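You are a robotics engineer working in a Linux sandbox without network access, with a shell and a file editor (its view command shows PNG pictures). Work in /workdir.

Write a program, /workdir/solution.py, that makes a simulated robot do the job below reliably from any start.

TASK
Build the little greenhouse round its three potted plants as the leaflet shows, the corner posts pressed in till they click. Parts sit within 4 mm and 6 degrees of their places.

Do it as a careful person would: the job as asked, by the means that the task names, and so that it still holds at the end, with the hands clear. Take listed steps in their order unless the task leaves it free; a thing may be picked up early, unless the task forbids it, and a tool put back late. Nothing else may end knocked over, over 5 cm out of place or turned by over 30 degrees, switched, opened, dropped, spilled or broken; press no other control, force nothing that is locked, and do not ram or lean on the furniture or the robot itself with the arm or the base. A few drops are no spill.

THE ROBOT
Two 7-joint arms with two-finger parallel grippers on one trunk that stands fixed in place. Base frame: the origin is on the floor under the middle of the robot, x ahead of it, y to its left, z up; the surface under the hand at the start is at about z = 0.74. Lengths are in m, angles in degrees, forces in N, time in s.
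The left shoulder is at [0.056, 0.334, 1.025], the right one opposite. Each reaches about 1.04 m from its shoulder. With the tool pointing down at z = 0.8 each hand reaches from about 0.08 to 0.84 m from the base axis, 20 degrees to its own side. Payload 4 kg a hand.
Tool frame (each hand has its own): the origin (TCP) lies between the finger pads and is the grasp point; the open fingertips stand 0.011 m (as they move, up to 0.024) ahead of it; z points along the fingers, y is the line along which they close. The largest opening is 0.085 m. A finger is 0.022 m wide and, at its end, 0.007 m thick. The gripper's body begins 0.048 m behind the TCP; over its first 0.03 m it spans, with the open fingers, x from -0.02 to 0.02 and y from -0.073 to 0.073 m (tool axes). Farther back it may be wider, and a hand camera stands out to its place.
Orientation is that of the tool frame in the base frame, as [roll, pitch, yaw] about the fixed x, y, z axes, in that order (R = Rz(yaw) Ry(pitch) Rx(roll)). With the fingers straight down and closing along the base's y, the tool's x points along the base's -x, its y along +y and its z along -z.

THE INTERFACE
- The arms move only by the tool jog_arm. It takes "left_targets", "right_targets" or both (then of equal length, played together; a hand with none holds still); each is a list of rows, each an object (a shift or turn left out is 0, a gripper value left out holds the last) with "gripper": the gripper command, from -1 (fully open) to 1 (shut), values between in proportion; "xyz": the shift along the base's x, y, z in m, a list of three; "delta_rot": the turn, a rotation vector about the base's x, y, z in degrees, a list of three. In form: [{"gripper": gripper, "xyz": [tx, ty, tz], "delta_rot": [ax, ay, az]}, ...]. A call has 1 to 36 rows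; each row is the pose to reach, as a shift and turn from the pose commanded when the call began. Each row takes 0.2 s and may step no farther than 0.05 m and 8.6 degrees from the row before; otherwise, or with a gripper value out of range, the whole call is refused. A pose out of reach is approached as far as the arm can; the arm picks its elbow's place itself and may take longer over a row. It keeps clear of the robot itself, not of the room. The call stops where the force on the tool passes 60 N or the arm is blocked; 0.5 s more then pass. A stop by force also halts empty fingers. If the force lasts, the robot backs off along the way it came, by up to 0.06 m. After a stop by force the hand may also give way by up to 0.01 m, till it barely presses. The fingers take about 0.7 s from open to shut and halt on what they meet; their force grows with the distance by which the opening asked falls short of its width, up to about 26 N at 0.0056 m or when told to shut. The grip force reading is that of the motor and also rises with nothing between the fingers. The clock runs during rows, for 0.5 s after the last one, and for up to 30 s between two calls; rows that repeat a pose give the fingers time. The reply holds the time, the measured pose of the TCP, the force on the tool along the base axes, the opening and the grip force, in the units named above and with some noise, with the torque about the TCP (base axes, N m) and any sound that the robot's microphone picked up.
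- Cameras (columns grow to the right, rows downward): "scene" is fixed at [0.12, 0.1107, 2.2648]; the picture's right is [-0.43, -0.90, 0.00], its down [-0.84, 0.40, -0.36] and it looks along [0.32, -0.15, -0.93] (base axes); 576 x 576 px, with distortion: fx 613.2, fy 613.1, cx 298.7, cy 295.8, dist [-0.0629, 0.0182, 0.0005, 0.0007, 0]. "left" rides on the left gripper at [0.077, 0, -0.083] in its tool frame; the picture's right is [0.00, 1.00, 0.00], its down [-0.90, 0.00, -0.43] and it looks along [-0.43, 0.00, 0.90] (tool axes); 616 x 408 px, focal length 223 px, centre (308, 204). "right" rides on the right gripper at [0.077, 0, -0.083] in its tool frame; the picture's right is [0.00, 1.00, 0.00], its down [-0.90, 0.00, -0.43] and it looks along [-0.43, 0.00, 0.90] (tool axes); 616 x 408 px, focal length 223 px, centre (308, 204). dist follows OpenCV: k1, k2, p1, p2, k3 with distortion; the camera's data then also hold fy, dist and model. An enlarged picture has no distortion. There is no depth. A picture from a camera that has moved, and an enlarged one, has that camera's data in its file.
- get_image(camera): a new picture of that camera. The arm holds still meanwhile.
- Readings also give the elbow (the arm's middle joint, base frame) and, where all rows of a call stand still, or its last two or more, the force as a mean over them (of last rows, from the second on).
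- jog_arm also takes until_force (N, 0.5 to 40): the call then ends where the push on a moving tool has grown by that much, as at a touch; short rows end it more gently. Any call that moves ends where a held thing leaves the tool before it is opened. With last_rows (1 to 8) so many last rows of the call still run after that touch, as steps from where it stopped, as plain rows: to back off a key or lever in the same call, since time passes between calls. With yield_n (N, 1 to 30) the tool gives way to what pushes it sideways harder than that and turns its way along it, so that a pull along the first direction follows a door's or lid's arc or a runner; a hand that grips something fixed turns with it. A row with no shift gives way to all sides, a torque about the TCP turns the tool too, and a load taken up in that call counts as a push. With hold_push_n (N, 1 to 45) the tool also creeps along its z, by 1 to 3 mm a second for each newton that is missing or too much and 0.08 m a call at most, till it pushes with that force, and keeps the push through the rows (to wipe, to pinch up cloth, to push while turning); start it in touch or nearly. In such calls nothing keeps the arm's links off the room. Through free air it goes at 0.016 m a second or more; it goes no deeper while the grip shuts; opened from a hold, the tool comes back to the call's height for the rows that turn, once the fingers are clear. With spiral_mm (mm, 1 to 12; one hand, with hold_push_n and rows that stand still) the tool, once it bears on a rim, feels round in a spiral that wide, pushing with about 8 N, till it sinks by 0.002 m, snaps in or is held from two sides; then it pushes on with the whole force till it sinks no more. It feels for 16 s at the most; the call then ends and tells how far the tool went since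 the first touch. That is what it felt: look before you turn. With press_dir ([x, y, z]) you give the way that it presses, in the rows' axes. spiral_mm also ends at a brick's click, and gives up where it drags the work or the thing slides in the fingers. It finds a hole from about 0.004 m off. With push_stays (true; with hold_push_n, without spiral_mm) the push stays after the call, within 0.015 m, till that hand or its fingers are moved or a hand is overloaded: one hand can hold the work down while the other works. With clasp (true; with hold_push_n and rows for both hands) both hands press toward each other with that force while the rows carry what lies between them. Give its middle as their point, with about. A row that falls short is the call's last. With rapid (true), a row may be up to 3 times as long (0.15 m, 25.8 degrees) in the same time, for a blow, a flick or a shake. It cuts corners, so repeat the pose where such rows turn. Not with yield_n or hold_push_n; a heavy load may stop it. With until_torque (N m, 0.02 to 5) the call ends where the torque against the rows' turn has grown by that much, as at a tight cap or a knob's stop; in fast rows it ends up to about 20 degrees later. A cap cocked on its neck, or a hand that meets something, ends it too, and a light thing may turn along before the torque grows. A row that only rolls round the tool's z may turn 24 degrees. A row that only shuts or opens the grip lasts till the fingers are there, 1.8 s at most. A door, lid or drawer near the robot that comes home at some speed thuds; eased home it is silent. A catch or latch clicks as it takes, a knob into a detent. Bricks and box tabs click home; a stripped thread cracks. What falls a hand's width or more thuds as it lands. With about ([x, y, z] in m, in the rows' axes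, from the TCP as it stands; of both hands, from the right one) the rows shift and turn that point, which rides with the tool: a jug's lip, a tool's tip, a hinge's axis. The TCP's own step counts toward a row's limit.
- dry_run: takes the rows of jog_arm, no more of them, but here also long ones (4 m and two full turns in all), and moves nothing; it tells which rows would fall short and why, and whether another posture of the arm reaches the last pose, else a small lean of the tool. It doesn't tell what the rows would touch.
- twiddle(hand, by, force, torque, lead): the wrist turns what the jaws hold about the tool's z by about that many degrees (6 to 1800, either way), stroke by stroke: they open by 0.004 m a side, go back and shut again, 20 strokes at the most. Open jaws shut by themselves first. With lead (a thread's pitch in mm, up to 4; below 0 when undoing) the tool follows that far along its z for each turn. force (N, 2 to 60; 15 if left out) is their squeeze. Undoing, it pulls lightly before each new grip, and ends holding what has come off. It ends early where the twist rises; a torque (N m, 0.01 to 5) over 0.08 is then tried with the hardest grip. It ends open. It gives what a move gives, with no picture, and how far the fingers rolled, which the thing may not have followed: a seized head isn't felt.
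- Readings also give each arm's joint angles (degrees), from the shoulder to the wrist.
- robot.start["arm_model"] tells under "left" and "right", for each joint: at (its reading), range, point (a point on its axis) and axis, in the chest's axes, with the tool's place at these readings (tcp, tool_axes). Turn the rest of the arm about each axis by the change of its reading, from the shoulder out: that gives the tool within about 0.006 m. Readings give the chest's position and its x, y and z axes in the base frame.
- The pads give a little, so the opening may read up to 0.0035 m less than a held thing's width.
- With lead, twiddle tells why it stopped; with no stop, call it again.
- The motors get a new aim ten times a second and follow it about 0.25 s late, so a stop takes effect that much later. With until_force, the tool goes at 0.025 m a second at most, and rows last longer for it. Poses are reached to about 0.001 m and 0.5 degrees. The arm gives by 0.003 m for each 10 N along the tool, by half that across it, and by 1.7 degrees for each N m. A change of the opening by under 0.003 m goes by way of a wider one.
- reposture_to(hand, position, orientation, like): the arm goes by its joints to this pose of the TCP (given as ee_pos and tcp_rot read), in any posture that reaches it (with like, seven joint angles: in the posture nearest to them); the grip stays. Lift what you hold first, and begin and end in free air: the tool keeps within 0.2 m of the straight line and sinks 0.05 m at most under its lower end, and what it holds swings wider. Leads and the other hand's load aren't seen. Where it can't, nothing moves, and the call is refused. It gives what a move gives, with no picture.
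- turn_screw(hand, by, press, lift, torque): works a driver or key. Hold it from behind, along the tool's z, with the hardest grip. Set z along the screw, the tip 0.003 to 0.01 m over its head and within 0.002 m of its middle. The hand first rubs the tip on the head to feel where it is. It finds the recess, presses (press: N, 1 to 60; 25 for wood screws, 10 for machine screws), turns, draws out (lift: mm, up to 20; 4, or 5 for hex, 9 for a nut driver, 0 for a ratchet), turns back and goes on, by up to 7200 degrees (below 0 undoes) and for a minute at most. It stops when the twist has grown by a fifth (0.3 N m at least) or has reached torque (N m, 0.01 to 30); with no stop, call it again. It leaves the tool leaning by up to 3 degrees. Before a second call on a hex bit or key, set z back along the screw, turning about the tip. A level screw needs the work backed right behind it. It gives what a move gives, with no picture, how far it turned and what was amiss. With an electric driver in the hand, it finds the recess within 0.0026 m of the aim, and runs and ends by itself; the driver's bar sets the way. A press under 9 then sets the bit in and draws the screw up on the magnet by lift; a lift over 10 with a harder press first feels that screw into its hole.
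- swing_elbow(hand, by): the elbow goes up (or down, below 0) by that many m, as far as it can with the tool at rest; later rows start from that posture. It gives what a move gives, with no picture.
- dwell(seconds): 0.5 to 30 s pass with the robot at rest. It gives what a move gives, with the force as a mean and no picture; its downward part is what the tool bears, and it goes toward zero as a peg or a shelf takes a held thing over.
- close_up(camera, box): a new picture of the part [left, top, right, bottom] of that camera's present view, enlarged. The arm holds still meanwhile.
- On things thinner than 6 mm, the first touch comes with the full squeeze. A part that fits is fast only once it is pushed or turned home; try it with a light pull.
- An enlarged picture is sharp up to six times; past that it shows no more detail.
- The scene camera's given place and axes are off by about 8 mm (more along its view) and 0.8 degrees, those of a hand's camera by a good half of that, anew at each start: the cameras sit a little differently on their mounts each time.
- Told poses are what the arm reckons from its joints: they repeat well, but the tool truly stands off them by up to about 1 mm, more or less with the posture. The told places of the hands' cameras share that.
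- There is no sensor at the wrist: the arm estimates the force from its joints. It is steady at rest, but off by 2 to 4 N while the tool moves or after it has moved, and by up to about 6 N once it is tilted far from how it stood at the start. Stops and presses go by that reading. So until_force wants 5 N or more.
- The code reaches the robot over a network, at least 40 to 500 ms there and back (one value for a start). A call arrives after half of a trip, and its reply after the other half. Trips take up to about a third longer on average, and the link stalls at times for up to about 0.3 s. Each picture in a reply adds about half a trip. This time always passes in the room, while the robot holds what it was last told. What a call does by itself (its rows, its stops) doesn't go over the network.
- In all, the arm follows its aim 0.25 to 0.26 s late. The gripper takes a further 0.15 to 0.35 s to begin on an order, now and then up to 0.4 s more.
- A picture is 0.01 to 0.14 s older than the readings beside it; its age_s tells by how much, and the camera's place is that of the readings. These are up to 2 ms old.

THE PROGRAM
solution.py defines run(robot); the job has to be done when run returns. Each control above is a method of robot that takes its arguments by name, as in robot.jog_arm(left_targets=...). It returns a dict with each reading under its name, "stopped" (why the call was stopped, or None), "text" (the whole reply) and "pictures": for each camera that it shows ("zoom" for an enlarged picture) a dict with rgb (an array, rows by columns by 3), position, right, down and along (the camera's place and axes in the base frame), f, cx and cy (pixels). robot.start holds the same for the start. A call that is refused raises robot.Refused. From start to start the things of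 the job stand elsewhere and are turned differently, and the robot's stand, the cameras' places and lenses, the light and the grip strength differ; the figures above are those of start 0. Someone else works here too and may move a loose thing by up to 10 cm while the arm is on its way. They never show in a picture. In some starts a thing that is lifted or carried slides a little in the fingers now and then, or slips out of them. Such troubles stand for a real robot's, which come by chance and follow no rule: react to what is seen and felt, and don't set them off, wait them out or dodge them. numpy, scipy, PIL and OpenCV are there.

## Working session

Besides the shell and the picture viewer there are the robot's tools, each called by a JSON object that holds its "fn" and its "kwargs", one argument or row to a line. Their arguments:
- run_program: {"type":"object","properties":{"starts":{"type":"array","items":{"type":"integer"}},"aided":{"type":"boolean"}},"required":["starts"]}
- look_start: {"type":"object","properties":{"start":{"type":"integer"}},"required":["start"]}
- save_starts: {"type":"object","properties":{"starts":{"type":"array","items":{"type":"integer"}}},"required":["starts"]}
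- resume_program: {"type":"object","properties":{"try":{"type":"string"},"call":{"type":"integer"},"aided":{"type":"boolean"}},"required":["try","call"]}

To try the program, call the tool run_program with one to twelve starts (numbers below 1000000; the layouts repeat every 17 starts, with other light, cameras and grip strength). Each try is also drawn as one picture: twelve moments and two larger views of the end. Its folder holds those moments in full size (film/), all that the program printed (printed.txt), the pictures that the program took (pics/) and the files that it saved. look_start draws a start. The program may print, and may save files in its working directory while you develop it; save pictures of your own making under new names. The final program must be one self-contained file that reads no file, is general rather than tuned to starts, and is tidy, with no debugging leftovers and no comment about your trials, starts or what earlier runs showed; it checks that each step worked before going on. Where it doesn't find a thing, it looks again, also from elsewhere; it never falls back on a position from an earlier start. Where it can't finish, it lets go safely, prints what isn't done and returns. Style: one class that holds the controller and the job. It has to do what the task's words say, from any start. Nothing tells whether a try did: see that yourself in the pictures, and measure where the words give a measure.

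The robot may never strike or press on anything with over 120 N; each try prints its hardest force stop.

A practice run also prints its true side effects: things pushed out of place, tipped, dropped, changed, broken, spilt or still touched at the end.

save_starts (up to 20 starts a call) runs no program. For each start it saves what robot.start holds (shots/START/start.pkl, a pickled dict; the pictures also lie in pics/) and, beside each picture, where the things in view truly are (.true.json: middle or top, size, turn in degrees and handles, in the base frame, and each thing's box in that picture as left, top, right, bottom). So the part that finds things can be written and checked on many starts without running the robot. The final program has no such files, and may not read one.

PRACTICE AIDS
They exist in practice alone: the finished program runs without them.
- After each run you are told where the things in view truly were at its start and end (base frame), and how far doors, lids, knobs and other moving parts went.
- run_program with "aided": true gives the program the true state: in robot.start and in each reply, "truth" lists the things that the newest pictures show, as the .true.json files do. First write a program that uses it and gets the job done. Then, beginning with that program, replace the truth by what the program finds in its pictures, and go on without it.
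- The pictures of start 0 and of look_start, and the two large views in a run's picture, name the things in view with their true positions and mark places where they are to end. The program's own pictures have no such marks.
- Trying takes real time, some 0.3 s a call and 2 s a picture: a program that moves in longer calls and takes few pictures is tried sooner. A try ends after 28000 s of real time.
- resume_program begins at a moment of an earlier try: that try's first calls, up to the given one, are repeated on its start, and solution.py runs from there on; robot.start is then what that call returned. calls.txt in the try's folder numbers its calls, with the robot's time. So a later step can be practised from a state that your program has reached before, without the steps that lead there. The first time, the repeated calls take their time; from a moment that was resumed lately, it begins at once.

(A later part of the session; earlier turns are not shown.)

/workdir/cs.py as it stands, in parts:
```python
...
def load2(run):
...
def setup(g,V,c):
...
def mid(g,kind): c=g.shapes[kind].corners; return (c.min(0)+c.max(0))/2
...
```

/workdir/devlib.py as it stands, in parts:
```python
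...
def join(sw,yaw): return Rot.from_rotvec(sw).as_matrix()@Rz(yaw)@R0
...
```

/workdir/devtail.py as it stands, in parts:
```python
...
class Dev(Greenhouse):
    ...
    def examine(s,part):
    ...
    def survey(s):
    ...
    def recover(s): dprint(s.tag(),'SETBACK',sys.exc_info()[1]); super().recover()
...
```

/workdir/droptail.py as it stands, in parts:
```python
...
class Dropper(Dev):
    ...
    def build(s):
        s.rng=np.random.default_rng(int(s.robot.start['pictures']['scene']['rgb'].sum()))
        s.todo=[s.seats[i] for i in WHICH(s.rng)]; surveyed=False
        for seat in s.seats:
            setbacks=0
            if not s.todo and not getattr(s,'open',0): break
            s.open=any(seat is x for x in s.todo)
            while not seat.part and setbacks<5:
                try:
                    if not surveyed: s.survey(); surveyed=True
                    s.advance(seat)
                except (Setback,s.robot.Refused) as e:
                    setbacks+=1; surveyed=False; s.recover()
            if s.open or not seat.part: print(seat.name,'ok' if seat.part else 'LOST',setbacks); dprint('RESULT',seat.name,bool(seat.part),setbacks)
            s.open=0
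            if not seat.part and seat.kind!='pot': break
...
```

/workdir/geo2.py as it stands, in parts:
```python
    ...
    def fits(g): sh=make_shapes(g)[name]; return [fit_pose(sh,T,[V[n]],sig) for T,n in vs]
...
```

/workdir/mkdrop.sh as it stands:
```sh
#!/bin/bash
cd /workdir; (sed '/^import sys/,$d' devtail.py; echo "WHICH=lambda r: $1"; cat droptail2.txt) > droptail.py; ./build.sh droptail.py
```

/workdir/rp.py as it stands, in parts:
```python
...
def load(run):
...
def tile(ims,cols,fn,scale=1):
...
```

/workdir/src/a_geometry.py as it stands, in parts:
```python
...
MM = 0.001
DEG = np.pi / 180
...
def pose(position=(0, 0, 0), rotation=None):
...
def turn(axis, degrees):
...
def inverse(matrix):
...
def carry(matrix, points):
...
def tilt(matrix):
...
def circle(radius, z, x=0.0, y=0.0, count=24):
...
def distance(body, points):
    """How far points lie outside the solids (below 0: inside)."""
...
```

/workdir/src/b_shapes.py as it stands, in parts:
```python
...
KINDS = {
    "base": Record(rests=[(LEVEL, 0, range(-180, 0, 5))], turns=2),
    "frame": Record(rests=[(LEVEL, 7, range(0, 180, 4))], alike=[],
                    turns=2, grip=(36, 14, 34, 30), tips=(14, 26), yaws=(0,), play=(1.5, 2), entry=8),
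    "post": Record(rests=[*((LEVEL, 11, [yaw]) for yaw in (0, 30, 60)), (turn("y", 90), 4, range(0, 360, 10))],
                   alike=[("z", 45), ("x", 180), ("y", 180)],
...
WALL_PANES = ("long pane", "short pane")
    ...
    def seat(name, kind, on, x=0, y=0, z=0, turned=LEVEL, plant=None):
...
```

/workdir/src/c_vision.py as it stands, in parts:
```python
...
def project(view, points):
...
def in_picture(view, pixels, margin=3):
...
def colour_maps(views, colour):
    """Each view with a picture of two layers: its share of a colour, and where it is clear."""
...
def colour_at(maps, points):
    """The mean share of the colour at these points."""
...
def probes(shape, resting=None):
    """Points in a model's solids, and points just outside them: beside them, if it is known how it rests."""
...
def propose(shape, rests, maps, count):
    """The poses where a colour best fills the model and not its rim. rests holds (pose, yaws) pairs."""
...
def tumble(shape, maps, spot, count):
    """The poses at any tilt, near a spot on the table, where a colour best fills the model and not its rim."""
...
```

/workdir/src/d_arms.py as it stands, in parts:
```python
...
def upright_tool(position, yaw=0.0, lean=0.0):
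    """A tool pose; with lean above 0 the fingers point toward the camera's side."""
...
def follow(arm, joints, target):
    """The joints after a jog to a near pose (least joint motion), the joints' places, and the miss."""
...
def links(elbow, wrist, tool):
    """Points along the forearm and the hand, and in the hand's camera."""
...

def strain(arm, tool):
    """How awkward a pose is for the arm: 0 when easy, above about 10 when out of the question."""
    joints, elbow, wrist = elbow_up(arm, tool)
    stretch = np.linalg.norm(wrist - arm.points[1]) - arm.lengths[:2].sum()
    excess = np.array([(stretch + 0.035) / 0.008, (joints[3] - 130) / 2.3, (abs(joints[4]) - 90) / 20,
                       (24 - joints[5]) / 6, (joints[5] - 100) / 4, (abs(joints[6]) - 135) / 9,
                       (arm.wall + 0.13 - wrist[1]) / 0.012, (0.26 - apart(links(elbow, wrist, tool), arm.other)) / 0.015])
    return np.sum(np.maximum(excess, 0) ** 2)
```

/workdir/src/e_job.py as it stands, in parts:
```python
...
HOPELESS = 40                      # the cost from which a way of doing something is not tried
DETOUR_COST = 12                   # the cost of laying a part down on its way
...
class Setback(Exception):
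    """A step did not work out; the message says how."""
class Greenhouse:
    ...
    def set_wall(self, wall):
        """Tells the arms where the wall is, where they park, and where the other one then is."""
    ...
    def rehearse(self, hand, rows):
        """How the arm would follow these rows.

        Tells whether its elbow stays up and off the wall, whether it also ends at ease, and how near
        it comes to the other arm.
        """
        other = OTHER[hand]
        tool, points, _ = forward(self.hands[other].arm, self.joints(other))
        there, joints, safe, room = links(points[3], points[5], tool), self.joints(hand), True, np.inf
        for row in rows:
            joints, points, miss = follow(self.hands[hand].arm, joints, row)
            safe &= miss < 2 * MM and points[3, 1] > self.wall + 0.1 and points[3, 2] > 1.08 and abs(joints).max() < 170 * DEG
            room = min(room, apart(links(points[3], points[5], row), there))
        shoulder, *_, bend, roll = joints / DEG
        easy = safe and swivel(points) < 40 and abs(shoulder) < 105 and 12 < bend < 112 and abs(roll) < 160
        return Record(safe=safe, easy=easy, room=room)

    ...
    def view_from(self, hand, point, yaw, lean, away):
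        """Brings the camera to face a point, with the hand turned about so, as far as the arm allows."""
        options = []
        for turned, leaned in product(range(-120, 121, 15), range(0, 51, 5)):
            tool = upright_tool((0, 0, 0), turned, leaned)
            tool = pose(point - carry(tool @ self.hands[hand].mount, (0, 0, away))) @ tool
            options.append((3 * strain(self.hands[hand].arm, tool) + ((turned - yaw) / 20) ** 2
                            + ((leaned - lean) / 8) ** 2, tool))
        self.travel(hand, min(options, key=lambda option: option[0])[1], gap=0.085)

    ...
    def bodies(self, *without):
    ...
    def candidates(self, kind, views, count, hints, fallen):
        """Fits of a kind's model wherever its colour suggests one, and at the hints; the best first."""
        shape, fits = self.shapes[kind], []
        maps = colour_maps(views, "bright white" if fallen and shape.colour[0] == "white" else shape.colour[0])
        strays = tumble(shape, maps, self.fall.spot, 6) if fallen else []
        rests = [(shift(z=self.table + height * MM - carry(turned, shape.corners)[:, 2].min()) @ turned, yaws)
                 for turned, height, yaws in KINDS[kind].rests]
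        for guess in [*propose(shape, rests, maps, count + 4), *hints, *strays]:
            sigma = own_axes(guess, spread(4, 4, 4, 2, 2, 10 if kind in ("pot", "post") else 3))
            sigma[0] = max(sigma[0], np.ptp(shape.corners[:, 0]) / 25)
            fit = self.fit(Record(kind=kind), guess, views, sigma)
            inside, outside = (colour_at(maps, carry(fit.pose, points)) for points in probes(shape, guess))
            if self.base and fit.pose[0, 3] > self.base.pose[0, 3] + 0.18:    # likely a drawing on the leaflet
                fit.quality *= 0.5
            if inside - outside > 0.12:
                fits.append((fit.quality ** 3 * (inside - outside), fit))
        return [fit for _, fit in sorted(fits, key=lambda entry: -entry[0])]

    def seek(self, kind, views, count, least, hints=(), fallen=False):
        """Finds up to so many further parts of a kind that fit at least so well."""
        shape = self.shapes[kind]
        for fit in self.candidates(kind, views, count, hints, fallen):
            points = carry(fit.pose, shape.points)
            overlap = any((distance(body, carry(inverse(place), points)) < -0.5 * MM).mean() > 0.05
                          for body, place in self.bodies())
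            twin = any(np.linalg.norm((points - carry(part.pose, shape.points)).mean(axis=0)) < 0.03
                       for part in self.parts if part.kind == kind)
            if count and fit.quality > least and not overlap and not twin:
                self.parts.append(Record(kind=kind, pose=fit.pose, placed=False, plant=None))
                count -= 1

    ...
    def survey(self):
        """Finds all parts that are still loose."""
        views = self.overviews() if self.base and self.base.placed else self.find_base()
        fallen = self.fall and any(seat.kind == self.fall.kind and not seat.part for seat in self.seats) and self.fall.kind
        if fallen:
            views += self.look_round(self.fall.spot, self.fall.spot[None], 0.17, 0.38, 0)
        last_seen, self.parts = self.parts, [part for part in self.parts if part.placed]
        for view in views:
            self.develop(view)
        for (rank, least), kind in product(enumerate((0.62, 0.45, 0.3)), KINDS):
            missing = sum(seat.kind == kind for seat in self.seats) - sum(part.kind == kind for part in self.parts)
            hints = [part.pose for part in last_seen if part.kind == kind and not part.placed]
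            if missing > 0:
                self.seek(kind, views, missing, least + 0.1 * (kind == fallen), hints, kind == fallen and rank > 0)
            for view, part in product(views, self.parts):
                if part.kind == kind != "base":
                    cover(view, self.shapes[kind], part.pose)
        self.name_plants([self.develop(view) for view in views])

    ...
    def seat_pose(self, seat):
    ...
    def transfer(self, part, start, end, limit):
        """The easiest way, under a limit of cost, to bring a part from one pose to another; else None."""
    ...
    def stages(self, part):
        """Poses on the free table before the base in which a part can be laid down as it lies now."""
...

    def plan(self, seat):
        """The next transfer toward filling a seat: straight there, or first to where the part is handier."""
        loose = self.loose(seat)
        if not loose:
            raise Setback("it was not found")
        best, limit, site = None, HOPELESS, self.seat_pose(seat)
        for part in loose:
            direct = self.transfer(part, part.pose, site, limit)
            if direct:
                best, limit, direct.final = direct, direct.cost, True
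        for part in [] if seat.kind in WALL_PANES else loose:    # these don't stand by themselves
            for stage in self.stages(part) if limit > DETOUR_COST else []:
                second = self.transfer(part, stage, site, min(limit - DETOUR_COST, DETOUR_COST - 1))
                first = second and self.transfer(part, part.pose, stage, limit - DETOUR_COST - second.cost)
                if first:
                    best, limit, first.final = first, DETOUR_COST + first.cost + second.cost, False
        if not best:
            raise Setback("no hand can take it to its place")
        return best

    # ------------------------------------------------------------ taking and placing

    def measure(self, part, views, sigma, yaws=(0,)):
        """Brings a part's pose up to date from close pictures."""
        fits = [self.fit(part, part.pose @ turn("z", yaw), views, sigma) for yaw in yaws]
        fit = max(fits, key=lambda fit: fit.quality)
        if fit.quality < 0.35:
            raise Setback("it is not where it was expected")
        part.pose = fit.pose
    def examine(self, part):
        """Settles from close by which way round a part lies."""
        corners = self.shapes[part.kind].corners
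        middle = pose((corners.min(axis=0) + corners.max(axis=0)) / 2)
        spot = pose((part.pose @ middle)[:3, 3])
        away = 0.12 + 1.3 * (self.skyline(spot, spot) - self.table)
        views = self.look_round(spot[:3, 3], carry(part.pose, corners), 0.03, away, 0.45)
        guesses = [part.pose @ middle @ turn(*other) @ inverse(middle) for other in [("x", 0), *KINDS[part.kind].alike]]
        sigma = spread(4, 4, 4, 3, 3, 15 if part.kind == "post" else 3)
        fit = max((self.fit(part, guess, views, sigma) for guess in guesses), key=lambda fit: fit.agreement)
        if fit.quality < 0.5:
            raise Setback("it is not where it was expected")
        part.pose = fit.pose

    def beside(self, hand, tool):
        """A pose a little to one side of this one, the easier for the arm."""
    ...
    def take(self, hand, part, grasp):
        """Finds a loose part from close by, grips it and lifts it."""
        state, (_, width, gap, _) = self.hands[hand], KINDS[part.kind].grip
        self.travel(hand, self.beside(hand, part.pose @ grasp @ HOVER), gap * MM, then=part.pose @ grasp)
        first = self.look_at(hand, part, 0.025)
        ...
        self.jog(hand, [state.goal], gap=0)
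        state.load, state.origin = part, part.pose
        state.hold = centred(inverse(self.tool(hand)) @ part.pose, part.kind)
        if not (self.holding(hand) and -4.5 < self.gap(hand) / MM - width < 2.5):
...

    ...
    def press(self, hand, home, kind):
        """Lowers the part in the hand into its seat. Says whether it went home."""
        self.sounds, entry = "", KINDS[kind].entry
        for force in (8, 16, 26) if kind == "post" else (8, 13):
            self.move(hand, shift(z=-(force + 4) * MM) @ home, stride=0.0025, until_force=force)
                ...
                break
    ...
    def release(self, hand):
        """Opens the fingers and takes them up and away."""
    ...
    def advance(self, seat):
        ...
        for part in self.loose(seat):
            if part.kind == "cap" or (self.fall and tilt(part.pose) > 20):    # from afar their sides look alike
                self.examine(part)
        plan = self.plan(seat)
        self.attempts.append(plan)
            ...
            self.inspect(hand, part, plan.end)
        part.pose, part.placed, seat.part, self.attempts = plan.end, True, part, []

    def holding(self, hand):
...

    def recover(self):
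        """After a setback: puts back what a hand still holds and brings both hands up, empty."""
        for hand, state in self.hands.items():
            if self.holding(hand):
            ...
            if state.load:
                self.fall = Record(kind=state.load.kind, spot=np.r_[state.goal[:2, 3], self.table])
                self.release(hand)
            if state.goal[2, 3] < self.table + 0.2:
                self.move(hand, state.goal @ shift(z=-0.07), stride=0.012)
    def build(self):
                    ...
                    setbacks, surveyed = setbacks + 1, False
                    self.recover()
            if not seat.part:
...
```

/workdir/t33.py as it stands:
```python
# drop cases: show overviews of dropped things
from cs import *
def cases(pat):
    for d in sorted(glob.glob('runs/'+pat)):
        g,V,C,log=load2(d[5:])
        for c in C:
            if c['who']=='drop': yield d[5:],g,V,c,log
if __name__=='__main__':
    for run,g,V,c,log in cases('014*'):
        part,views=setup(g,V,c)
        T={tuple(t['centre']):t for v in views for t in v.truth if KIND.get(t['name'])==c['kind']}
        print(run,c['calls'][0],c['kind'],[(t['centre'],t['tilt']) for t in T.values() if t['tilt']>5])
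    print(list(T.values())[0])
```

```bash
cd /workdir; cp -r src bak/src016; python3 - <<'E'
import re
p='src/e_job.py'; s=open(p).read()
def rep(a,b):
    global s
    assert s.count(a)==1,(s.count(a),a); s=s.replace(a,b)
rep('''        there, joints, safe, room = links(points[3], points[5], tool), self.joints(hand), True, np.inf
        for row in rows:
            joints, points, miss = follow(self.hands[hand].arm, joints, row)
            safe &= miss < 2 * MM and points[3, 1] > self.wall + 0.1 and points[3, 2] > 1.08 and abs(joints).max() < 170 * DEG
''','''        there, joints, safe, room = links(points[3], points[5], tool), self.joints(hand), True, np.inf
        fold = max(131 * DEG, joints[3] + 2 * DEG)    # folded further, the arm swings its elbow out
        for row in rows:
            joints, points, miss = follow(self.hands[hand].arm, joints, row)
            safe &= miss < 2 * MM and abs(joints).max() < 170 * DEG and joints[3] < fold
            safe &= points[3, 1] > self.wall + 0.1 and points[3, 2] > 1.08
''')
rep('''        options = []
        for turned, leaned in product(range(-120, 121, 15), range(0, 51, 5)):
            tool = upright_tool((0, 0, 0), turned, leaned)
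            tool = pose(point - carry(tool @ self.hands[hand].mount, (0, 0, away))) @ tool
            options.append((3 * strain(self.hands[hand].arm, tool) + ((turned - yaw) / 20) ** 2
                            + ((leaned - lean) / 8) ** 2, tool))
''','''        state, options = self.hands[hand], []
        for turned, leaned in product(range(-120, 121, 15), range(0, 51, 5)):
            tool = upright_tool((0, 0, 0), turned, leaned)
            tool = pose(point - carry(tool @ state.mount, (0, 0, away))) @ tool
            options.append((3 * strain(state.arm, tool, 120) + ((turned - yaw) / 20) ** 2 + ((leaned - lean) / 8) ** 2, tool))
''')
rep('''        shape = self.shapes[kind]
        for fit in self.candidates(kind, views, count, hints, fallen):
            points = carry(fit.pose, shape.points)
            overlap = any((distance(body, carry(inverse(place), points)) < -0.5 * MM).mean() > 0.05
                          for body, place in self.bodies())
''','''        shape = self.shapes[kind]
        sockets = [part for part in self.parts if fallen and part.placed and part.kind in ("base", "frame")]
        for fit in self.candidates(kind, views, count, hints, fallen):
            points = carry(fit.pose, shape.points)
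            overlap = any((distance(body, carry(inverse(place), points)) < -0.5 * MM).mean() > 0.05
                          for body, place in self.bodies(*sockets))
''')
rep('''                self.parts.append(Record(kind=kind, pose=fit.pose, placed=False, plant=None))
''','''                self.parts.append(Record(kind=kind, pose=fit.pose, placed=False, plant=None, examined=False))
''')
rep('''            hints = [part.pose for part in last_seen if part.kind == kind and not part.placed]
''','''            hints = [part.pose for part in last_seen if part.kind == kind and not part.placed]
            hints += [self.seat_pose(seat) for seat in self.seats if seat.kind == kind == fallen and not seat.part]
''')
a=s.index('    def plan(self, seat):'); b=s.index('    # ------------------------------------------------------------ taking and placing')
s=s[:a]+'''    def route(self, parts, site):
        """The next transfer that brings one of these parts toward a site: straight there, or to where it is handier."""
        best, limit = None, 2 * HOPELESS
        for part in parts:
            direct = self.transfer(part, part.pose, site, min(limit, HOPELESS))
            if direct:
                best, limit, direct.final = direct, direct.cost, True
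        for part in parts:
            for stage in self.stages(part) if limit > DETOUR_COST and part.kind not in WALL_PANES else []:
                first = self.transfer(part, part.pose, stage, min(limit - DETOUR_COST, HOPELESS))
                second = first and self.transfer(part, stage, site, min(limit - DETOUR_COST - first.cost, HOPELESS - 5))
                if second:
                    best, limit, first.final = first, DETOUR_COST + first.cost + second.cost, False
        return best

    def plan(self, seat):
        """The next transfer toward filling a seat. A part that has fallen onto the base goes first."""
        loose, site = self.loose(seat), self.seat_pose(seat)
        if not loose:
            raise Setback("it was not found")
        on_base = [part for part in loose for there in [inverse(self.base.pose) @ part.pose]
                   if (np.abs(carry(there, self.shapes[part.kind].corners)[:, :2]) < (0.125, 0.08)).all(axis=1).any()]
        best = self.route(on_base, site) or self.route(loose, site)
        if not best:
            raise Setback("no hand can take it to its place")
        return best

'''+s[b:]
rep('''        """Settles from close by which way round a part lies."""''','''        """Settles from close by which way round a part lies, and forgets it if it is not there."""''')
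rep('''        if fit.quality < 0.5:
            raise Setback("it is not where it was expected")
        part.pose = fit.pose

    def beside''','''        part.pose, part.examined = fit.pose, True
        if fit.quality < 0.5:
            self.parts = [other for other in self.parts if other is not part]

    def beside''')
rep('''            if part.kind == "cap" or (self.fall and tilt(part.pose) > 20):    # from afar their sides look alike
                self.examine(part)
''','''            doubtful = part.kind == "cap" or (self.fall and tilt(part.pose) > 20)    # from afar their sides look alike
            if doubtful and not part.examined:
                self.examine(part)
''')
rep('''        self.sounds, entry = "", KINDS[kind].entry
''','''        entry = KINDS[kind].entry
''')
rep('''        state.load, state.origin = part, part.pose
''','''        state.load, state.origin, self.sounds = part, part.pose, ""
''')
rep('''    def recover(self):
        """After a setback: puts back what a hand still holds and brings both hands up, empty."""
''','''    def recover(self, seat):
        """After a setback: puts back what a hand still holds and brings both hands up, empty."""
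''')
rep('''                self.fall = Record(kind=state.load.kind, spot=np.r_[state.goal[:2, 3], self.table])
                self.release(hand)
''','''                part, spot = state.load, np.r_[state.goal[:2, 3], self.table]
                self.release(hand)
                site = self.seat_pose(seat)
                if part.kind == "post" and "snap" in self.sounds and np.linalg.norm((part.pose - site)[:2, 3]) < 0.03:
                    self.settle(seat, part, site)    # it fell into its socket and clicked
                else:
                    self.fall = Record(kind=part.kind, spot=spot)
''')
rep('''        part.pose, part.placed, seat.part, self.attempts = plan.end, True, part, []
''','''        self.settle(seat, part, plan.end)

    def settle(self, seat, part, place):
        part.pose, part.placed, seat.part, self.attempts = place, True, part, []
''')
rep('self.recover()','self.recover(seat)')
open(p,'w').write(s)
p='src/d_arms.py'; s=open(p).read()
rep('def strain(arm, tool):\n    """How awkward a pose is for the arm: 0 when easy, above about 10 when out of the question."""','def strain(arm, tool, fold=130):\n    """How awkward a pose is for the arm, whose elbow may fold so far: 0 when easy, over 10 when out of the question."""')
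rep('(joints[3] - 130)','(joints[3] - fold)')
open(p,'w').write(s)
E
sed -i 's/def recover(s): dprint(s.tag(),.SETBACK.,sys.exc_info()\[1\]); super().recover()/def recover(s,seat): dprint(s.tag(),"SETBACK",sys.exc_info()[1]); super().recover(seat)/' devtail.py; sed -i 's/s.recover()/s.recover(seat)/' droptail2.txt; grep -n "recover" devtail.py droptail2.txt; cat rp.py t9.py
```

```text
devtail.py:63:    def recover(s,seat): dprint(s.tag(),"SETBACK",sys.exc_info()[1]); super().recover(seat)
droptail2.txt:41:                    setbacks+=1; surveyed=False; s.recover(seat)
# replay helpers (dev only)
import glob,pickle,time,json,sys,re
exec(''.join(open(f).read() for f in sorted(glob.glob('/workdir/src/*.py'))))
np.set_printoptions(precision=3,suppress=True,linewidth=200)
KIND={'potted ruby houseleek':'pot','potted white ghost plant':'pot','potted golden sedum':'pot','long wall pane':'long pane','short wall pane':'short pane','roof frame':'frame','roof pane':'roof pane','ridge cap':'cap','corner post':'post','slate base':'base'}
def load(run):
    d=f'/workdir/runs/{run}'; start,log=pickle.load(open(d+'/log.pkl','rb'))[:2]
    g=Greenhouse(Record(start=start)); files=sorted(glob.glob(d+'/pics/*_zoom.png')); views=[]; truth=[]
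    for i,(n,k,r) in enumerate(log):
        if not isinstance(r,dict): continue
        truth+=[r.get('truth') or []]
        if n=='close_up':
            f=files.pop(0); h=k['camera']
            if h=='scene': continue
            P=r['pictures']['zoom']; tool=g.tool(h)
            views.append(Record(hand=h,tool=tool,gap=g.gap(h),focal=P['f'],centre=np.array([P['cx'],P['cy']]),rgb=cv2.imread(f)[:,:,::-1].copy(),call=i+1,file=f,lenience=0,truth=r.get('truth'),gripper=(bulk(gripper_solids(g.gap(h))[:7]),tool)))
        elif 'left_ee_pos' in r: g.reading=r
    return g,[g.develop(v) for v in views],log
def things(start,log):
    """first sighting of every thing"""
    out=[]
    for T in [start.get('truth') or []]+[r.get('truth') or [] for n,k,r in log if isinstance(r,dict)]:
        if isinstance(T,dict): T=[t for x in T.values() for t in x]
        for t in T:
            if t['name'] in KIND and not any(o['name']==t['name'] and np.linalg.norm(np.subtract(o['centre'],t['centre']))<.01 for o in out): out.append(t)
    return out
def draw(v,items,blockers=(),k=2):
    im=cv2.resize(np.clip(v.image,0,255).astype('u1')[:,:,::-1].copy(),None,fx=k,fy=k)
    for sh,T in items:
        m=match_edges(sh,T,v,blockers,2)
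        for u,o,w,ol in zip(m.pixels,m.offset,m.weight,m.outline):
            c=((0,255,0) if ol else (255,255,0)) if w>.1 and abs(o)<1.2 else ((0,0,255) if ol else (255,0,255))
            p=((u+.5)*k-.5).round().astype(int).tolist()
            if k<2: im[p[1],p[0]]=c
            else: cv2.circle(im,tuple(p),1,c,-1)
    return im
def tile(ims,cols,fn,scale=1):
    while len(ims)%cols: ims=ims+[ims[0]*0]
    im=np.vstack([np.hstack(ims[i:i+cols]) for i in range(0,len(ims),cols)]); cv2.imwrite(fn,cv2.resize(im,None,fx=scale,fy=scale,interpolation=cv2.INTER_AREA))
def show(T): return f"{(T[:3,3]*1000).round(1)} rpy {Rotation.from_matrix(T[:3,:3]).as_euler('xyz',degrees=True).round(2)}"
# offline planner test on true layouts
from t3 import *
def world(s):
    start=pickle.load(open(f'shots/{s}/start.pkl','rb')); g=Greenhouse(Record(start=start)); L=layout(s)
    post=np.mean([t['centre'] for t in L if t['name']=='corner post'],0)
    bx=round((post[0]-.108-.575)/.05)*.05+.575; by=round((post[1]-.295+.015)/.05)*.05-.015
    g.base=Record(kind='base',pose=shift(bx,by,.762)@turn('z',-90),placed=True,plant=None); g.parts=[g.base]; g.set_wall(by-.625)
    for t in L:
        k=KIND.get(t['name'])
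        if k and k!='base':
            c=g.shapes[k].corners; mid=(c.min(0)+c.max(0))/2; R=turn('z',t['yaw'])
            if t['tilt']>30: R=R@(turn('y',80.3) if k=='pot' else turn('x',49))
            g.parts.append(Record(kind=k,pose=pose(t['centre'])@R@pose(-mid),placed=False,plant=t['name'][7:] if k=='pot' else None))
    f=f'v/parts{s}.pkl'
    if os.path.exists(f):
        for k,T,pl in pickle.load(open(f,'rb')):
            for p in g.parts:
                if p.kind==k and p.plant==pl and tilt(T)>30: p.pose=T
    return g
def one(s):
    g=world(s); out=[]; t=time.time()
    for seat in g.seats:
      while not seat.part:
        try: p=g.plan(seat)
        except Setback as e:
            out.append(f'{seat.name}: FAIL'); p=Record(part=[q for q in g.parts if q.kind==seat.kind and not q.placed and q.plant==seat.plant][0],end=g.seat_pose(seat),final=True)
        else:
            a,b=p.start@p.grasp,p.end@p.grasp
            if p.cost>6 or not p.final or tilt(p.start)>20: out.append(f"{seat.name} {p.hand[0].upper()}{p.cost:.0f}({tilt(p.grasp@DOWN):.0f}) y{swing_and_yaw(a)[1]:.0f}>{swing_and_yaw(b)[1]:.0f} t{tilt(a@DOWN):.0f}>{tilt(b@DOWN):.0f}"+('' if p.final else f' STAGE {p.end[:3,3]}')+';')
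        p.part.pose=p.end
        if p.final: p.part.placed=True; seat.part=p.part
    return f'{s} {g.base.pose[:2,3]} {time.time()-t:.0f}s '+' '.join(out)
if __name__=='__main__':
    from multiprocessing import Pool
    for r in Pool(2).imap(one,[int(a) for a in sys.argv[1:]] or range(17)): print(r,flush=True)
```

```bash
cd /workdir; time python3 t9.py | cut -c1-330
cat > t45.py <<'E'
# offline: survey + plan on drop cases
from t33 import *
def one(a):
    run,c0=a; g,V,C,log=load2(run); c=[c for c in C if c['who']=='drop' and c['calls'][0]==c0][0]
    part,views=setup(g,V,c); g.parts.pop(); kind=c['kind']; g.fall=c['fall']; g.set_wall(g.base.pose[1,3]-.625)
    for p in g.parts:
        if p.placed and p.kind!='base':
            s=min([s for s in g.seats if s.kind==p.kind],key=lambda s:np.linalg.norm((g.seat_pose(s)-p.pose)[:3,3])); s.part=p
    g.overviews=lambda: views[:12]; g.look_round=lambda *a: views[12:]; g.name_plants=lambda v: 0; t0=time.time(); g.survey()
    T={tuple(np.round(t['centre'],2)):t for v in views for t in v.truth if KIND.get(t['name'])==kind}; o=[]
    seat=[s for s in g.seats if s.kind==kind and not s.part][0]
    for p in g.parts:
        if p.kind==kind and not p.placed:
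            m=carry(p.pose,mid(g,kind)); tt=min(T.values(),key=lambda t:np.linalg.norm(m-t['centre'])); p.plant=seat.plant
            o.append(f"d{np.linalg.norm(m-tt['centre'])*1000:.0f} t{tilt(p.pose):.0f}/{tt['tilt']}")
            if tilt(p.pose)>6:
                t1=time.time(); r=g.route([p],g.seat_pose(seat)); o[-1]+=f" {m[:2].round(2)} "+(f"{r.hand} {r.cost:.0f} {r.final}" if r else 'NONE')+f" {time.time()-t1:.0f}s"
    return f"{run[9:]} {c0} {kind[:5]} missing {sum(s.kind==kind and not s.part for s in g.seats)} {[t['tilt'] for t in T.values()]} "+' | '.join(o)
if __name__=='__main__':
    from multiprocessing import Pool
    A=[]; seen=set()
    for a in cases(sys.argv[1]):
        key=(a[0],tuple(a[3]['fall'].spot))
        if key not in seen: A.append((a[0],a[3]['calls'][0]))
        seen.add(key)
    for r in Pool(2).imap(one,A): print(r,flush=True)
E
nproc
```

```text
0 [ 0.675 -0.015] 5s far wall pane L8(45) y-90>-90 t45>45;
1 [ 0.625 -0.015] 5s potted white ghost plant R7(45) y86>90 t35>45; near roof pane R11(30) y-153>27 t30>15;
2 [ 0.575 -0.015] 4s 
3 [0.625 0.085] 4s 
4 [ 0.625 -0.015] 4s 
5 [0.575 0.085] 4s near roof pane R11(30) y-143>27 t30>15;
6 [0.625 0.085] 4s 
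7 [ 0.625 -0.015] 4s 
8 [ 0.675 -0.015] 5s far wall pane L8(45) y-90>-90 t45>45;
9 [ 0.625 -0.015] 4s 
10 [0.625 0.085] 27s potted ruby houseleek R8(90) y-88>-43 t11>11 STAGE [0.454 0.004 0.757]; potted ruby houseleek R6(45) y-42>0 t35>45; near roof pane R2(22) y-28>-28 t22>22 STAGE [0.475 0.035 0.74 ]; ridge cap L7(12) y-72>-90 t49>12;
11 [0.575 0.085] 20s potted ruby houseleek R8(90) y-96>-51 t9>9 STAGE [0.408 0.158 0.758]; potted ruby houseleek R6(45) y-52>0 t36>45;
12 [ 0.675 -0.015] 39s potted golden sedum R8(90) y-99>-54 t10>10 STAGE [ 0.509 -0.091  0.757]; potted golden sedum R7(45) y-54>60 t35>45; far wall pane L8(45) y-90>-90 t45>45;
13 [0.575 0.035] 4s 
14 [0.625 0.135] 4s 
15 [0.675 0.085] 4s roof frame R9(30) y90>90 t30>30;
16 [0.675 0.085] 4s roof frame R18(30) y86>90 t30>30;
2
real	1m21.176s
user	2m25.219s
sys	0m0.169s
```

```bash
cd /workdir; time python3 t45.py '016*' | cut -c1-250
```

```text
200 131 pot missing 1 [0, 0, 0] d1 t0/0
200 208 post missing 4 [0, 0, 0, 0] d1 t0/0 | d1 t0/0 | d2 t0/0 | d1 t0/0
201 130 pot missing 1 [0, 0, 87] 
201 347 post missing 4 [0, 0, 0, 0] d1 t0/0 | d1 t0/0 | d1 t0/0 | d1 t0/0
201 422 post missing 3 [0, 0, 0, 0] d1 t0/0 | d2 t0/0 | d1 t0/0
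201 501 post missing 2 [0, 0, 90, 0] d2 t90/90 [0.74 0.19] NONE 8s | d1 t0/0
201 603 post missing 1 [0, 0, 90, 0] d2 t90/90 [0.71 0.17] NONE 12s
202 109 pot missing 2 [0, 0, 0] d3 t1/0 | d1 t0/0
202 213 post missing 4 [0, 39, 14, 0] d3 t40/39 [0.78 0.38] left 7 True 0s | d2 t1/0 | d3 t0/0 | d152 t90/0 [0.68 0.2 ] NONE 22s
203 132 pot missing 1 [0, 0, 0] d1 t1/0
203 258 post missing 4 [0, 99, 0, 0] d3 t1/0 | d1 t0/0 | d6 t92/99 [ 0.71 -0.07] right 19 True 6s | d3 t1/0
203 494 post missing 3 [103, 96, 0, 90] d1 t103/103 [0.85 0.47] NONE 4s | d1 t97/96 [ 0.7  -0.08] right 32 False 14s | d1 t89/90 [0.73 0.12] NONE 14s
205 83 pot missing 3 [80, 80, 0] d0 t80/80 [ 0.46 -0.13] right 15 True 8s | d1 t80/80 [ 0.52 -0.08] left 33 False 47s | d2 t0/0
205 415 post missing 4 [0, 0, 0, 0] d1 t0/0 | d1 t0/0 | d0 t0/0 | d0 t0/0
205 491 post missing 3 [0, 90, 0, 0] d1 t90/90 [0.71 0.16] right 17 True 3s | d1 t0/0 | d0 t0/0
205 593 post missing 2 [0, 90, 100, 0] d1 t90/90 [0.71 0.16] left 31 False 13s | d1 t100/100 [ 0.58 -0.16] right 18 True 3s
207 154 pot missing 3 [80, 0, 0] d1 t81/80 [ 0.49 -0.19] right 35 False 16s | d1 t0/0 | d1 t1/0
207 368 post missing 4 [0, 0, 16, 0] d2 t0/0 | d1 t0/0 | d1 t0/0
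207 664 post missing 3 [0, 0, 96, 0] d1 t96/96 [ 0.68 -0.08] right 15 True 4s | d1 t0/0
207 774 post missing 2 [0, 0, 90, 0] d0 t90/90 [ 0.53 -0.01] right 33 True 8s
207 904 post missing 1 [0, 0, 0, 0] 
real	5m46.957s
user	11m12.169s
sys	0m5.924s
```

```bash
cd /workdir; cat > t46.py <<'E'
from t33 import *
run,c0=sys.argv[1],int(sys.argv[2]); g,V,C,log=load2(run); c=[c for c in C if c['who']=='drop' and c['calls'][0]==c0][0]
part,views=setup(g,V,c); g.parts.pop(); kind=c['kind']; g.fall=c['fall']; g.set_wall(g.base.pose[1,3]-.625)
for p in g.parts:
    if p.placed and p.kind!='base':
        s=min([s for s in g.seats if s.kind==p.kind],key=lambda s:np.linalg.norm((g.seat_pose(s)-p.pose)[:3,3])); s.part=p
T={tuple(np.round(t['centre'],2)):t for v in views for t in v.truth if KIND.get(t['name'])==kind}
print(g.fall.spot,[(t['centre'],t['tilt'],t['yaw']) for t in T.values()])
cand=g.candidates
def cc(k,*a):
    F=cand(k,*a)
    if k==kind: print(a[-1],[(carry(f.pose,mid(g,k)).round(3).tolist(),round(tilt(f.pose)),round(f.quality,2)) for f in F[:8]])
    return F
g.candidates=cc
g.overviews=lambda: views[:12]; g.look_round=lambda *a: views[12:]; g.name_plants=lambda v: 0; g.survey()
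tile([cv2.imread(v.file) for v in views[12:]],3,'v/a.png',.8)
E
python3 t46.py 016_start207 904 | cut -c1-600; cp v/a.png v/b.png; python3 t46.py 016_start207 368 | cut -c1-600; python3 -c "
import cv2,numpy as np; cv2.imwrite('v/a.png',np.vstack([cv2.imread('v/b.png'),cv2.imread('v/a.png')]))"
```

```text
[0.666 0.248 0.739] [([0.68, 0.185, 0.806], 0, -90.0), ([0.68, -0.015, 0.806], 0, -90.0), ([0.57, -0.015, 0.806], 0, 180.0), ([0.733, 0.289, 0.809], 0, -88.0)]
False [([0.732, 0.289, 0.809], 0, np.float64(0.63)), ([0.732, 0.289, 0.809], 0, np.float64(0.63)), ([0.377, 0.554, 0.751], 90, np.float64(0.51)), ([0.734, 0.288, 0.809], 2, np.float64(0.49)), ([0.387, 0.14, 0.807], 2, np.float64(0.42)), ([0.381, 0.555, 0.808], 1, np.float64(0.36)), ([0.379, 0.151, 0.808], 1, np.float64(0.36)), ([0.379, 0.151, 0.808], 1, np.float64(0.36))]
True [([0.703, 0.121, 0.883], 41, np.float64(0.33)), ([0.814, 0.28, 0.753], 90, np.float64(0.22)), ([0.694, 0.141, 0.889], 43, np.float64(0.24)), ([0.805, 0.095, 0.813], 1, np.float64(0.24)), ([0.811, -0.067, 0.808], 2, np.float64(0.17)), ([0.684, 0.159, 0.901], 49, np.float64(0.18)), ([0.809, 0.329, 0.801], 1, np.float64(0.16)), ([0.799, -0.037, 0.808], 0, np.float64(0.17))]
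True [([0.687, 0.14, 0.902], 60, np.float64(0.34)), ([0.708, 0.12, 0.879], 42, np.float64(0.3)), ([0.705, 0.139, 0.875], 132, np.float64(0.27)), ([0.814, 0.28, 0.753], 90, np.float64(0.22)), ([0.805, 0.095, 0.813], 1, np.float64(0.24)), ([0.814, 0.284, 0.75], 89, np.float64(0.18)), ([0.811, -0.067, 0.808], 2, np.float64(0.17)), ([0.809, 0.329, 0.801], 1, np.float64(0.16))]
[ 0.678 -0.015  0.739] [([0.733, 0.47, 0.809], 0, -90.0), ([0.733, 0.41, 0.809], 0, -90.0), ([0.677, -0.03, 0.813], 16, -90.0), ([0.733, 0.29, 0.809], 0, -90.0)]
False [([0.733, 0.47, 0.807], 0, np.float64(0.77)), ([0.733, 0.409, 0.809], 0, np.float64(0.77)), ([0.733, 0.47, 0.807], 0, np.float64(0.74)), ([0.733, 0.409, 0.808], 0, np.float64(0.73)), ([0.733, 0.409, 0.808], 0, np.float64(0.71)), ([0.732, 0.29, 0.81], 0, np.float64(0.63)), ([0.732, 0.29, 0.809], 0, np.float64(0.64)), ([0.733, 0.469, 0.809], 0, np.float64(0.43))]
True [([0.732, 0.29, 0.81], 0, np.float64(0.64)), ([0.809, 0.166, 0.773], 128, np.float64(0.35)), ([0.677, -0.024, 0.802], 5, np.float64(0.38)), ([0.811, 0.169, 0.765], 107, np.float64(0.36)), ([0.805, 0.328, 0.806], 1, np.float64(0.28)), ([0.801, 0.278, 0.81], 2, np.float64(0.34)), ([0.784, 0.169, 0.786], 128, np.float64(0.31)), ([0.804, 0.325, 0.81], 1, np.float64(0.27))]
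True [([0.677, -0.024, 0.802], 5, np.float64(0.38)), ([0.801, 0.325, 0.811], 1, np.float64(0.28)), ([0.804, 0.328, 0.806], 1, np.float64(0.27)), ([0.802, 0.325, 0.807], 1, np.float64(0.25)), ([0.793, 0.166, 0.775], 104, np.float64(0.29)), ([0.816, 0.281, 0.75], 90, np.float64(0.21)), ([0.784, 0.168, 0.785], 129, np.float64(0.25)), ([0.801, 0.277, 0.811], 1, np.float64(0.22))]
```

View /workdir/v/a.png

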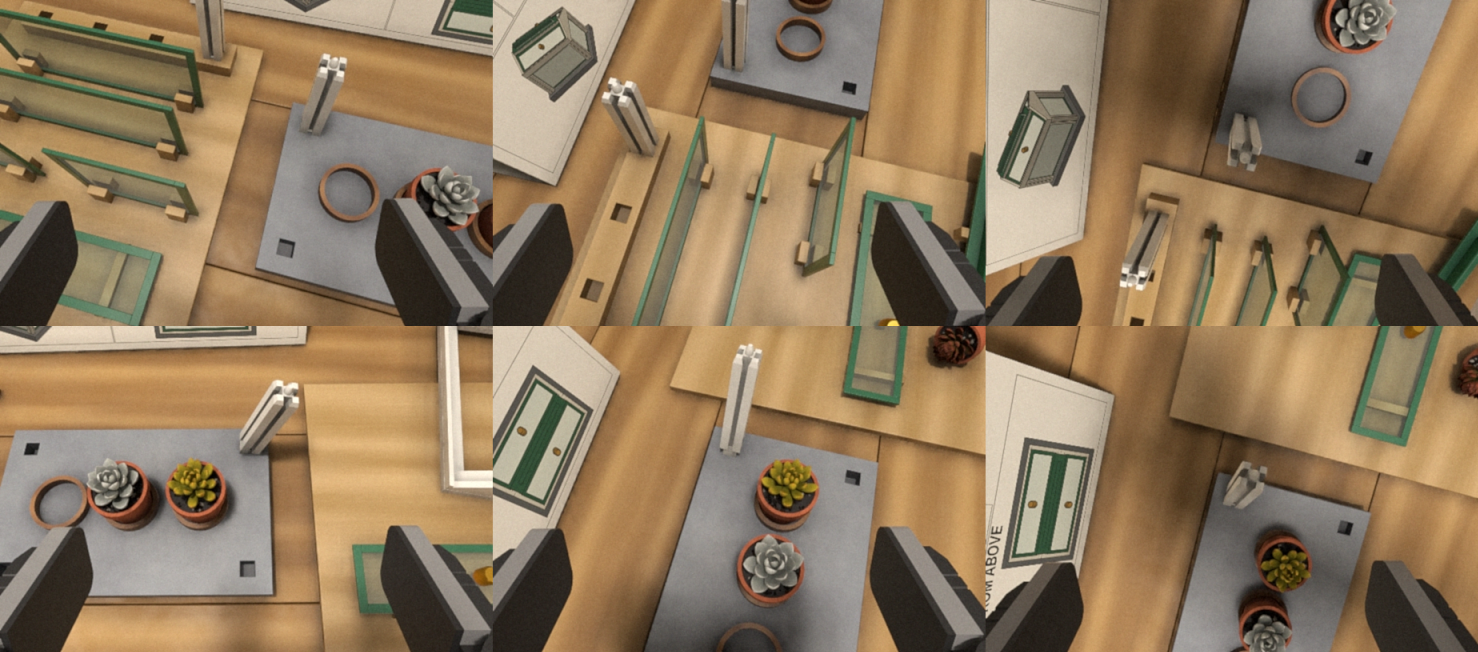

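```bash
cd /workdir; python3 - <<'E'
p='src/e_job.py'; s=open(p).read()
def rep(a,b):
    global s
    assert s.count(a)==1,(s.count(a),a); s=s.replace(a,b)
rep('''        maps = colour_maps(views, "bright white" if fallen and shape.colour[0] == "white" else shape.colour[0])
        strays = tumble(shape, maps, self.fall.spot, 6) if fallen else []
''','''        colours = [shape.colour[0]] + ["bright white"] * (fallen and shape.colour[0] == "white")
        maps = [colour_maps(views, colour) for colour in colours]
        strays = tumble(shape, maps[-1], self.fall.spot, 6) if fallen else []
''')
rep('propose(shape, rests, maps, count + 4)','propose(shape, rests, maps[0], count + 4)')
rep('''            inside, outside = (colour_at(maps, carry(fit.pose, points)) for points in probes(shape, guess))
''','''            inside, outside = (carry(fit.pose, points) for points in probes(shape, guess))
            contrast = max(colour_at(one, inside) - colour_at(one, outside) for one in maps)
''')
rep('''            if inside - outside > 0.12:
                fits.append((fit.quality ** 3 * (inside - outside), fit))
''','''            if contrast > 0.12:
                fits.append((fit.quality ** 3 * contrast, fit))
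''')
rep('''            hints += [self.seat_pose(seat) for seat in self.seats if seat.kind == kind == fallen and not seat.part]
''','''            if kind == fallen:    # it may have dropped into its seat, askew
                hints += [self.fall.site @ turn("x", i) @ turn("y", j) for i, j in product((0, -12, 12), repeat=2)]
''')
rep("self.fall = Record(kind=part.kind, spot=spot)","self.fall = Record(kind=part.kind, spot=spot, site=site)")
open(p,'w').write(s)
E
for f in t45.py t46.py; do sed -i "s/g.overviews=lambda: views\[:12\]/g.fall.site=getattr(g.fall,'site',g.seat_pose([s for s in g.seats if s.kind==kind and not s.part][0])); g.overviews=lambda: views[:12]/" $f; done
python3 t46.py 016_start207 904 | cut -c1-400 & python3 t46.py 016_start207 368 | sed 's/np.float64//g' | cut -c1-500; wait; python3 t46.py 016_start202 213 | sed 's/np.float64//g' | cut -c1-500
```

```text
[0.666 0.248 0.739] [([0.68, 0.185, 0.806], 0, -90.0), ([0.68, -0.015, 0.806], 0, -90.0), ([0.57, -0.015, 0.806], 0, 180.0), ([0.733, 0.289, 0.809], 0, -88.0)]
False [([0.732, 0.289, 0.809], 0, np.float64(0.63)), ([0.732, 0.289, 0.809], 0, np.float64(0.63)), ([0.377, 0.554, 0.751], 90, np.float64(0.51)), ([0.734, 0.288, 0.809], 2, np.float64(0.49)), ([0.387, 0.14, 0.807], 2, np.float64(0.42)), ([0.381, 0.555, 0.808], 1, np.float64(0.36)), ([0.379, 0.151, 0.808], 1, np.float64(0.36)), ([0.379, 0.151, 0.808], 1, np.float64(0.36))]
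True [([0.732, 0.289, 0.809], 0, np.float64(0.65)), ([0.733, 0.289, 0.809], 1, np.float64(0.6)), ([0.377, 0.554, 0.751], 90, np.float64(0.51)), ([0.735, 0.291, 0.807], 2, np.float64(0.4)), ([0.628, -0.026, 0.753], 90, np.float64(0.34)), ([0.387, 0.14, 0.807], 2, np.float64(0.42)), ([0.379, 0.151, 0.808], 1, np.float64(0.36)), ([0.379, 0.151, 0.808], 1, np.float64(0.36))]
[ 0.678 -0.015  0.739] [([0.733, 0.47, 0.809], 0, -90.0), ([0.733, 0.41, 0.809], 0, -90.0), ([0.677, -0.03, 0.813], 16, -90.0), ([0.733, 0.29, 0.809], 0, -90.0)]
False [([0.677, -0.03, 0.812], 16, (0.92)), ([0.733, 0.47, 0.807], 0, (0.77)), ([0.733, 0.409, 0.809], 0, (0.77)), ([0.733, 0.47, 0.807], 0, (0.74)), ([0.733, 0.409, 0.808], 0, (0.73)), ([0.733, 0.409, 0.808], 0, (0.71)), ([0.732, 0.29, 0.81], 0, (0.63)), ([0.732, 0.29, 0.809], 0, (0.64))]
True [([0.677, -0.03, 0.812], 16, (0.92)), ([0.732, 0.29, 0.81], 0, (0.64)), ([0.732, 0.29, 0.81], 0, (0.64)), ([0.677, -0.027, 0.802], 16, (0.68)), ([0.376, 0.556, 0.752], 90, (0.46)), ([0.735, 0.288, 0.808], 2, (0.41)), ([0.676, -0.036, 0.811], 4, (0.43)), ([0.606, -0.026, 0.753], 90, (0.39))]
[0.756 0.222 0.739] [([0.783, 0.47, 0.809], 0, -90.0), ([0.776, 0.377, 0.806], 39, -90.0), ([0.783, 0.338, 0.81], 14, -90.0), ([0.783, 0.29, 0.809], 0, -90.0)]
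False [([0.784, 0.29, 0.81], 0, (0.64)), ([0.784, 0.29, 0.81], 1, (0.64)), ([0.784, 0.291, 0.81], 0, (0.62)), ([0.785, 0.471, 0.811], 0, (0.66)), ([0.786, 0.471, 0.81], 0, (0.66)), ([0.43, 0.562, 0.753], 90, (0.51)), ([0.786, 0.289, 0.809], 1, (0.42)), ([0.787, 0.473, 0.809], 1, (0.47))]
True [([0.777, 0.377, 0.809], 40, (0.75)), ([0.784, 0.291, 0.81], 1, (0.64)), ([0.784, 0.29, 0.81], 0, (0.64)), ([0.784, 0.29, 0.81], 1, (0.65)), ([0.786, 0.471, 0.811], 0, (0.72)), ([0.785, 0.471, 0.812], 0, (0.7)), ([0.43, 0.562, 0.753], 90, (0.51)), ([0.788, 0.473, 0.812], 1, (0.55))]
True [([0.43, 0.562, 0.753], 90, (0.51)), ([0.433, 0.547, 0.808], 2, (0.39)), ([0.507, -0.54, 0.753], 90, (0.36)), ([0.853, 0.138, 0.769], 87, (0.41)), ([0.43, 0.5, 0.809], 2, (0.35)), ([0.856, 0.139, 0.757], 90, (0.33)), ([0.844, 0.186, 0.805], 3, (0.33)), ([0.786, 0.331, 0.809], 5, (0.34))]
```

```bash
cd /workdir; cat > t47.py <<'E'
from t33 import *
run,c0=sys.argv[1],int(sys.argv[2]); g,V,C,log=load2(run); c=[c for c in C if c['who']=='drop' and c['calls'][0]==c0][0]
part,views=setup(g,V,c); P=np.array(eval(sys.argv[3])); ims=[]
for v in views:
    px=project(v,P)
    if in_picture(v,px,10):
        im=cv2.imread(v.file); cv2.circle(im,tuple(px.astype(int).tolist()),25,(0,0,255),1); ims.append(im)
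tile(ims[:2],2,'v/a.png',1)
E
python3 t47.py 016_start202 213 "(0.43,0.562,0.753)"
```

```text
(no output)
```

View /workdir/v/a.png

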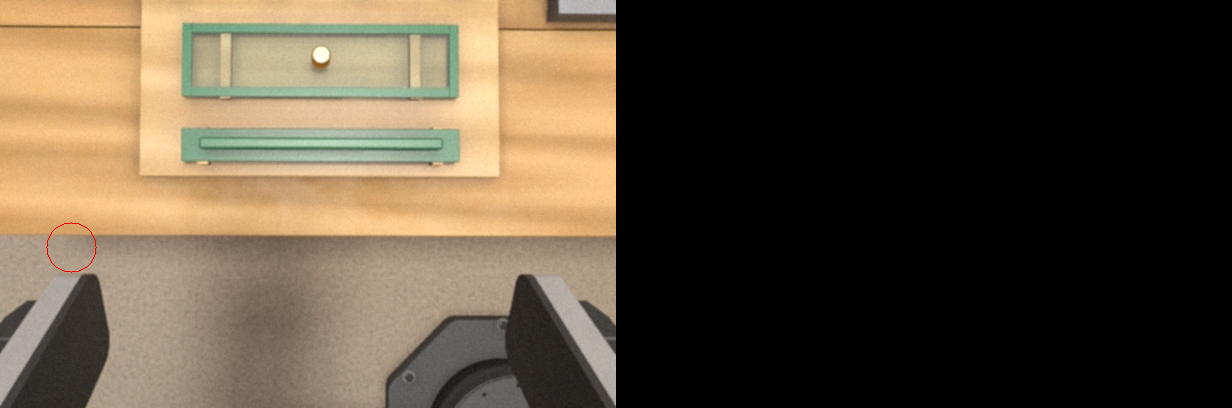

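```bash
cd /workdir; python3 - <<'E'
p='src/e_job.py'; s=open(p).read()
a='''            if self.base and fit.pose[0, 3] > self.base.pose[0, 3] + 0.18:    # likely a drawing on the leaflet
'''
b='''            if self.base and not -0.24 < (fit.pose - self.base.pose)[0, 3] < 0.18:    # the table's edge, or the leaflet
'''
assert a in s; open(p,'w').write(s.replace(a,b))
E
./mkdrop.sh "[[int(r.integers(3,7)),int(r.integers(11,15))],[int(r.integers(7,11))],[int(r.integers(11,14)),14]][int(r.integers(3))]"
```

```text
(no output)
```

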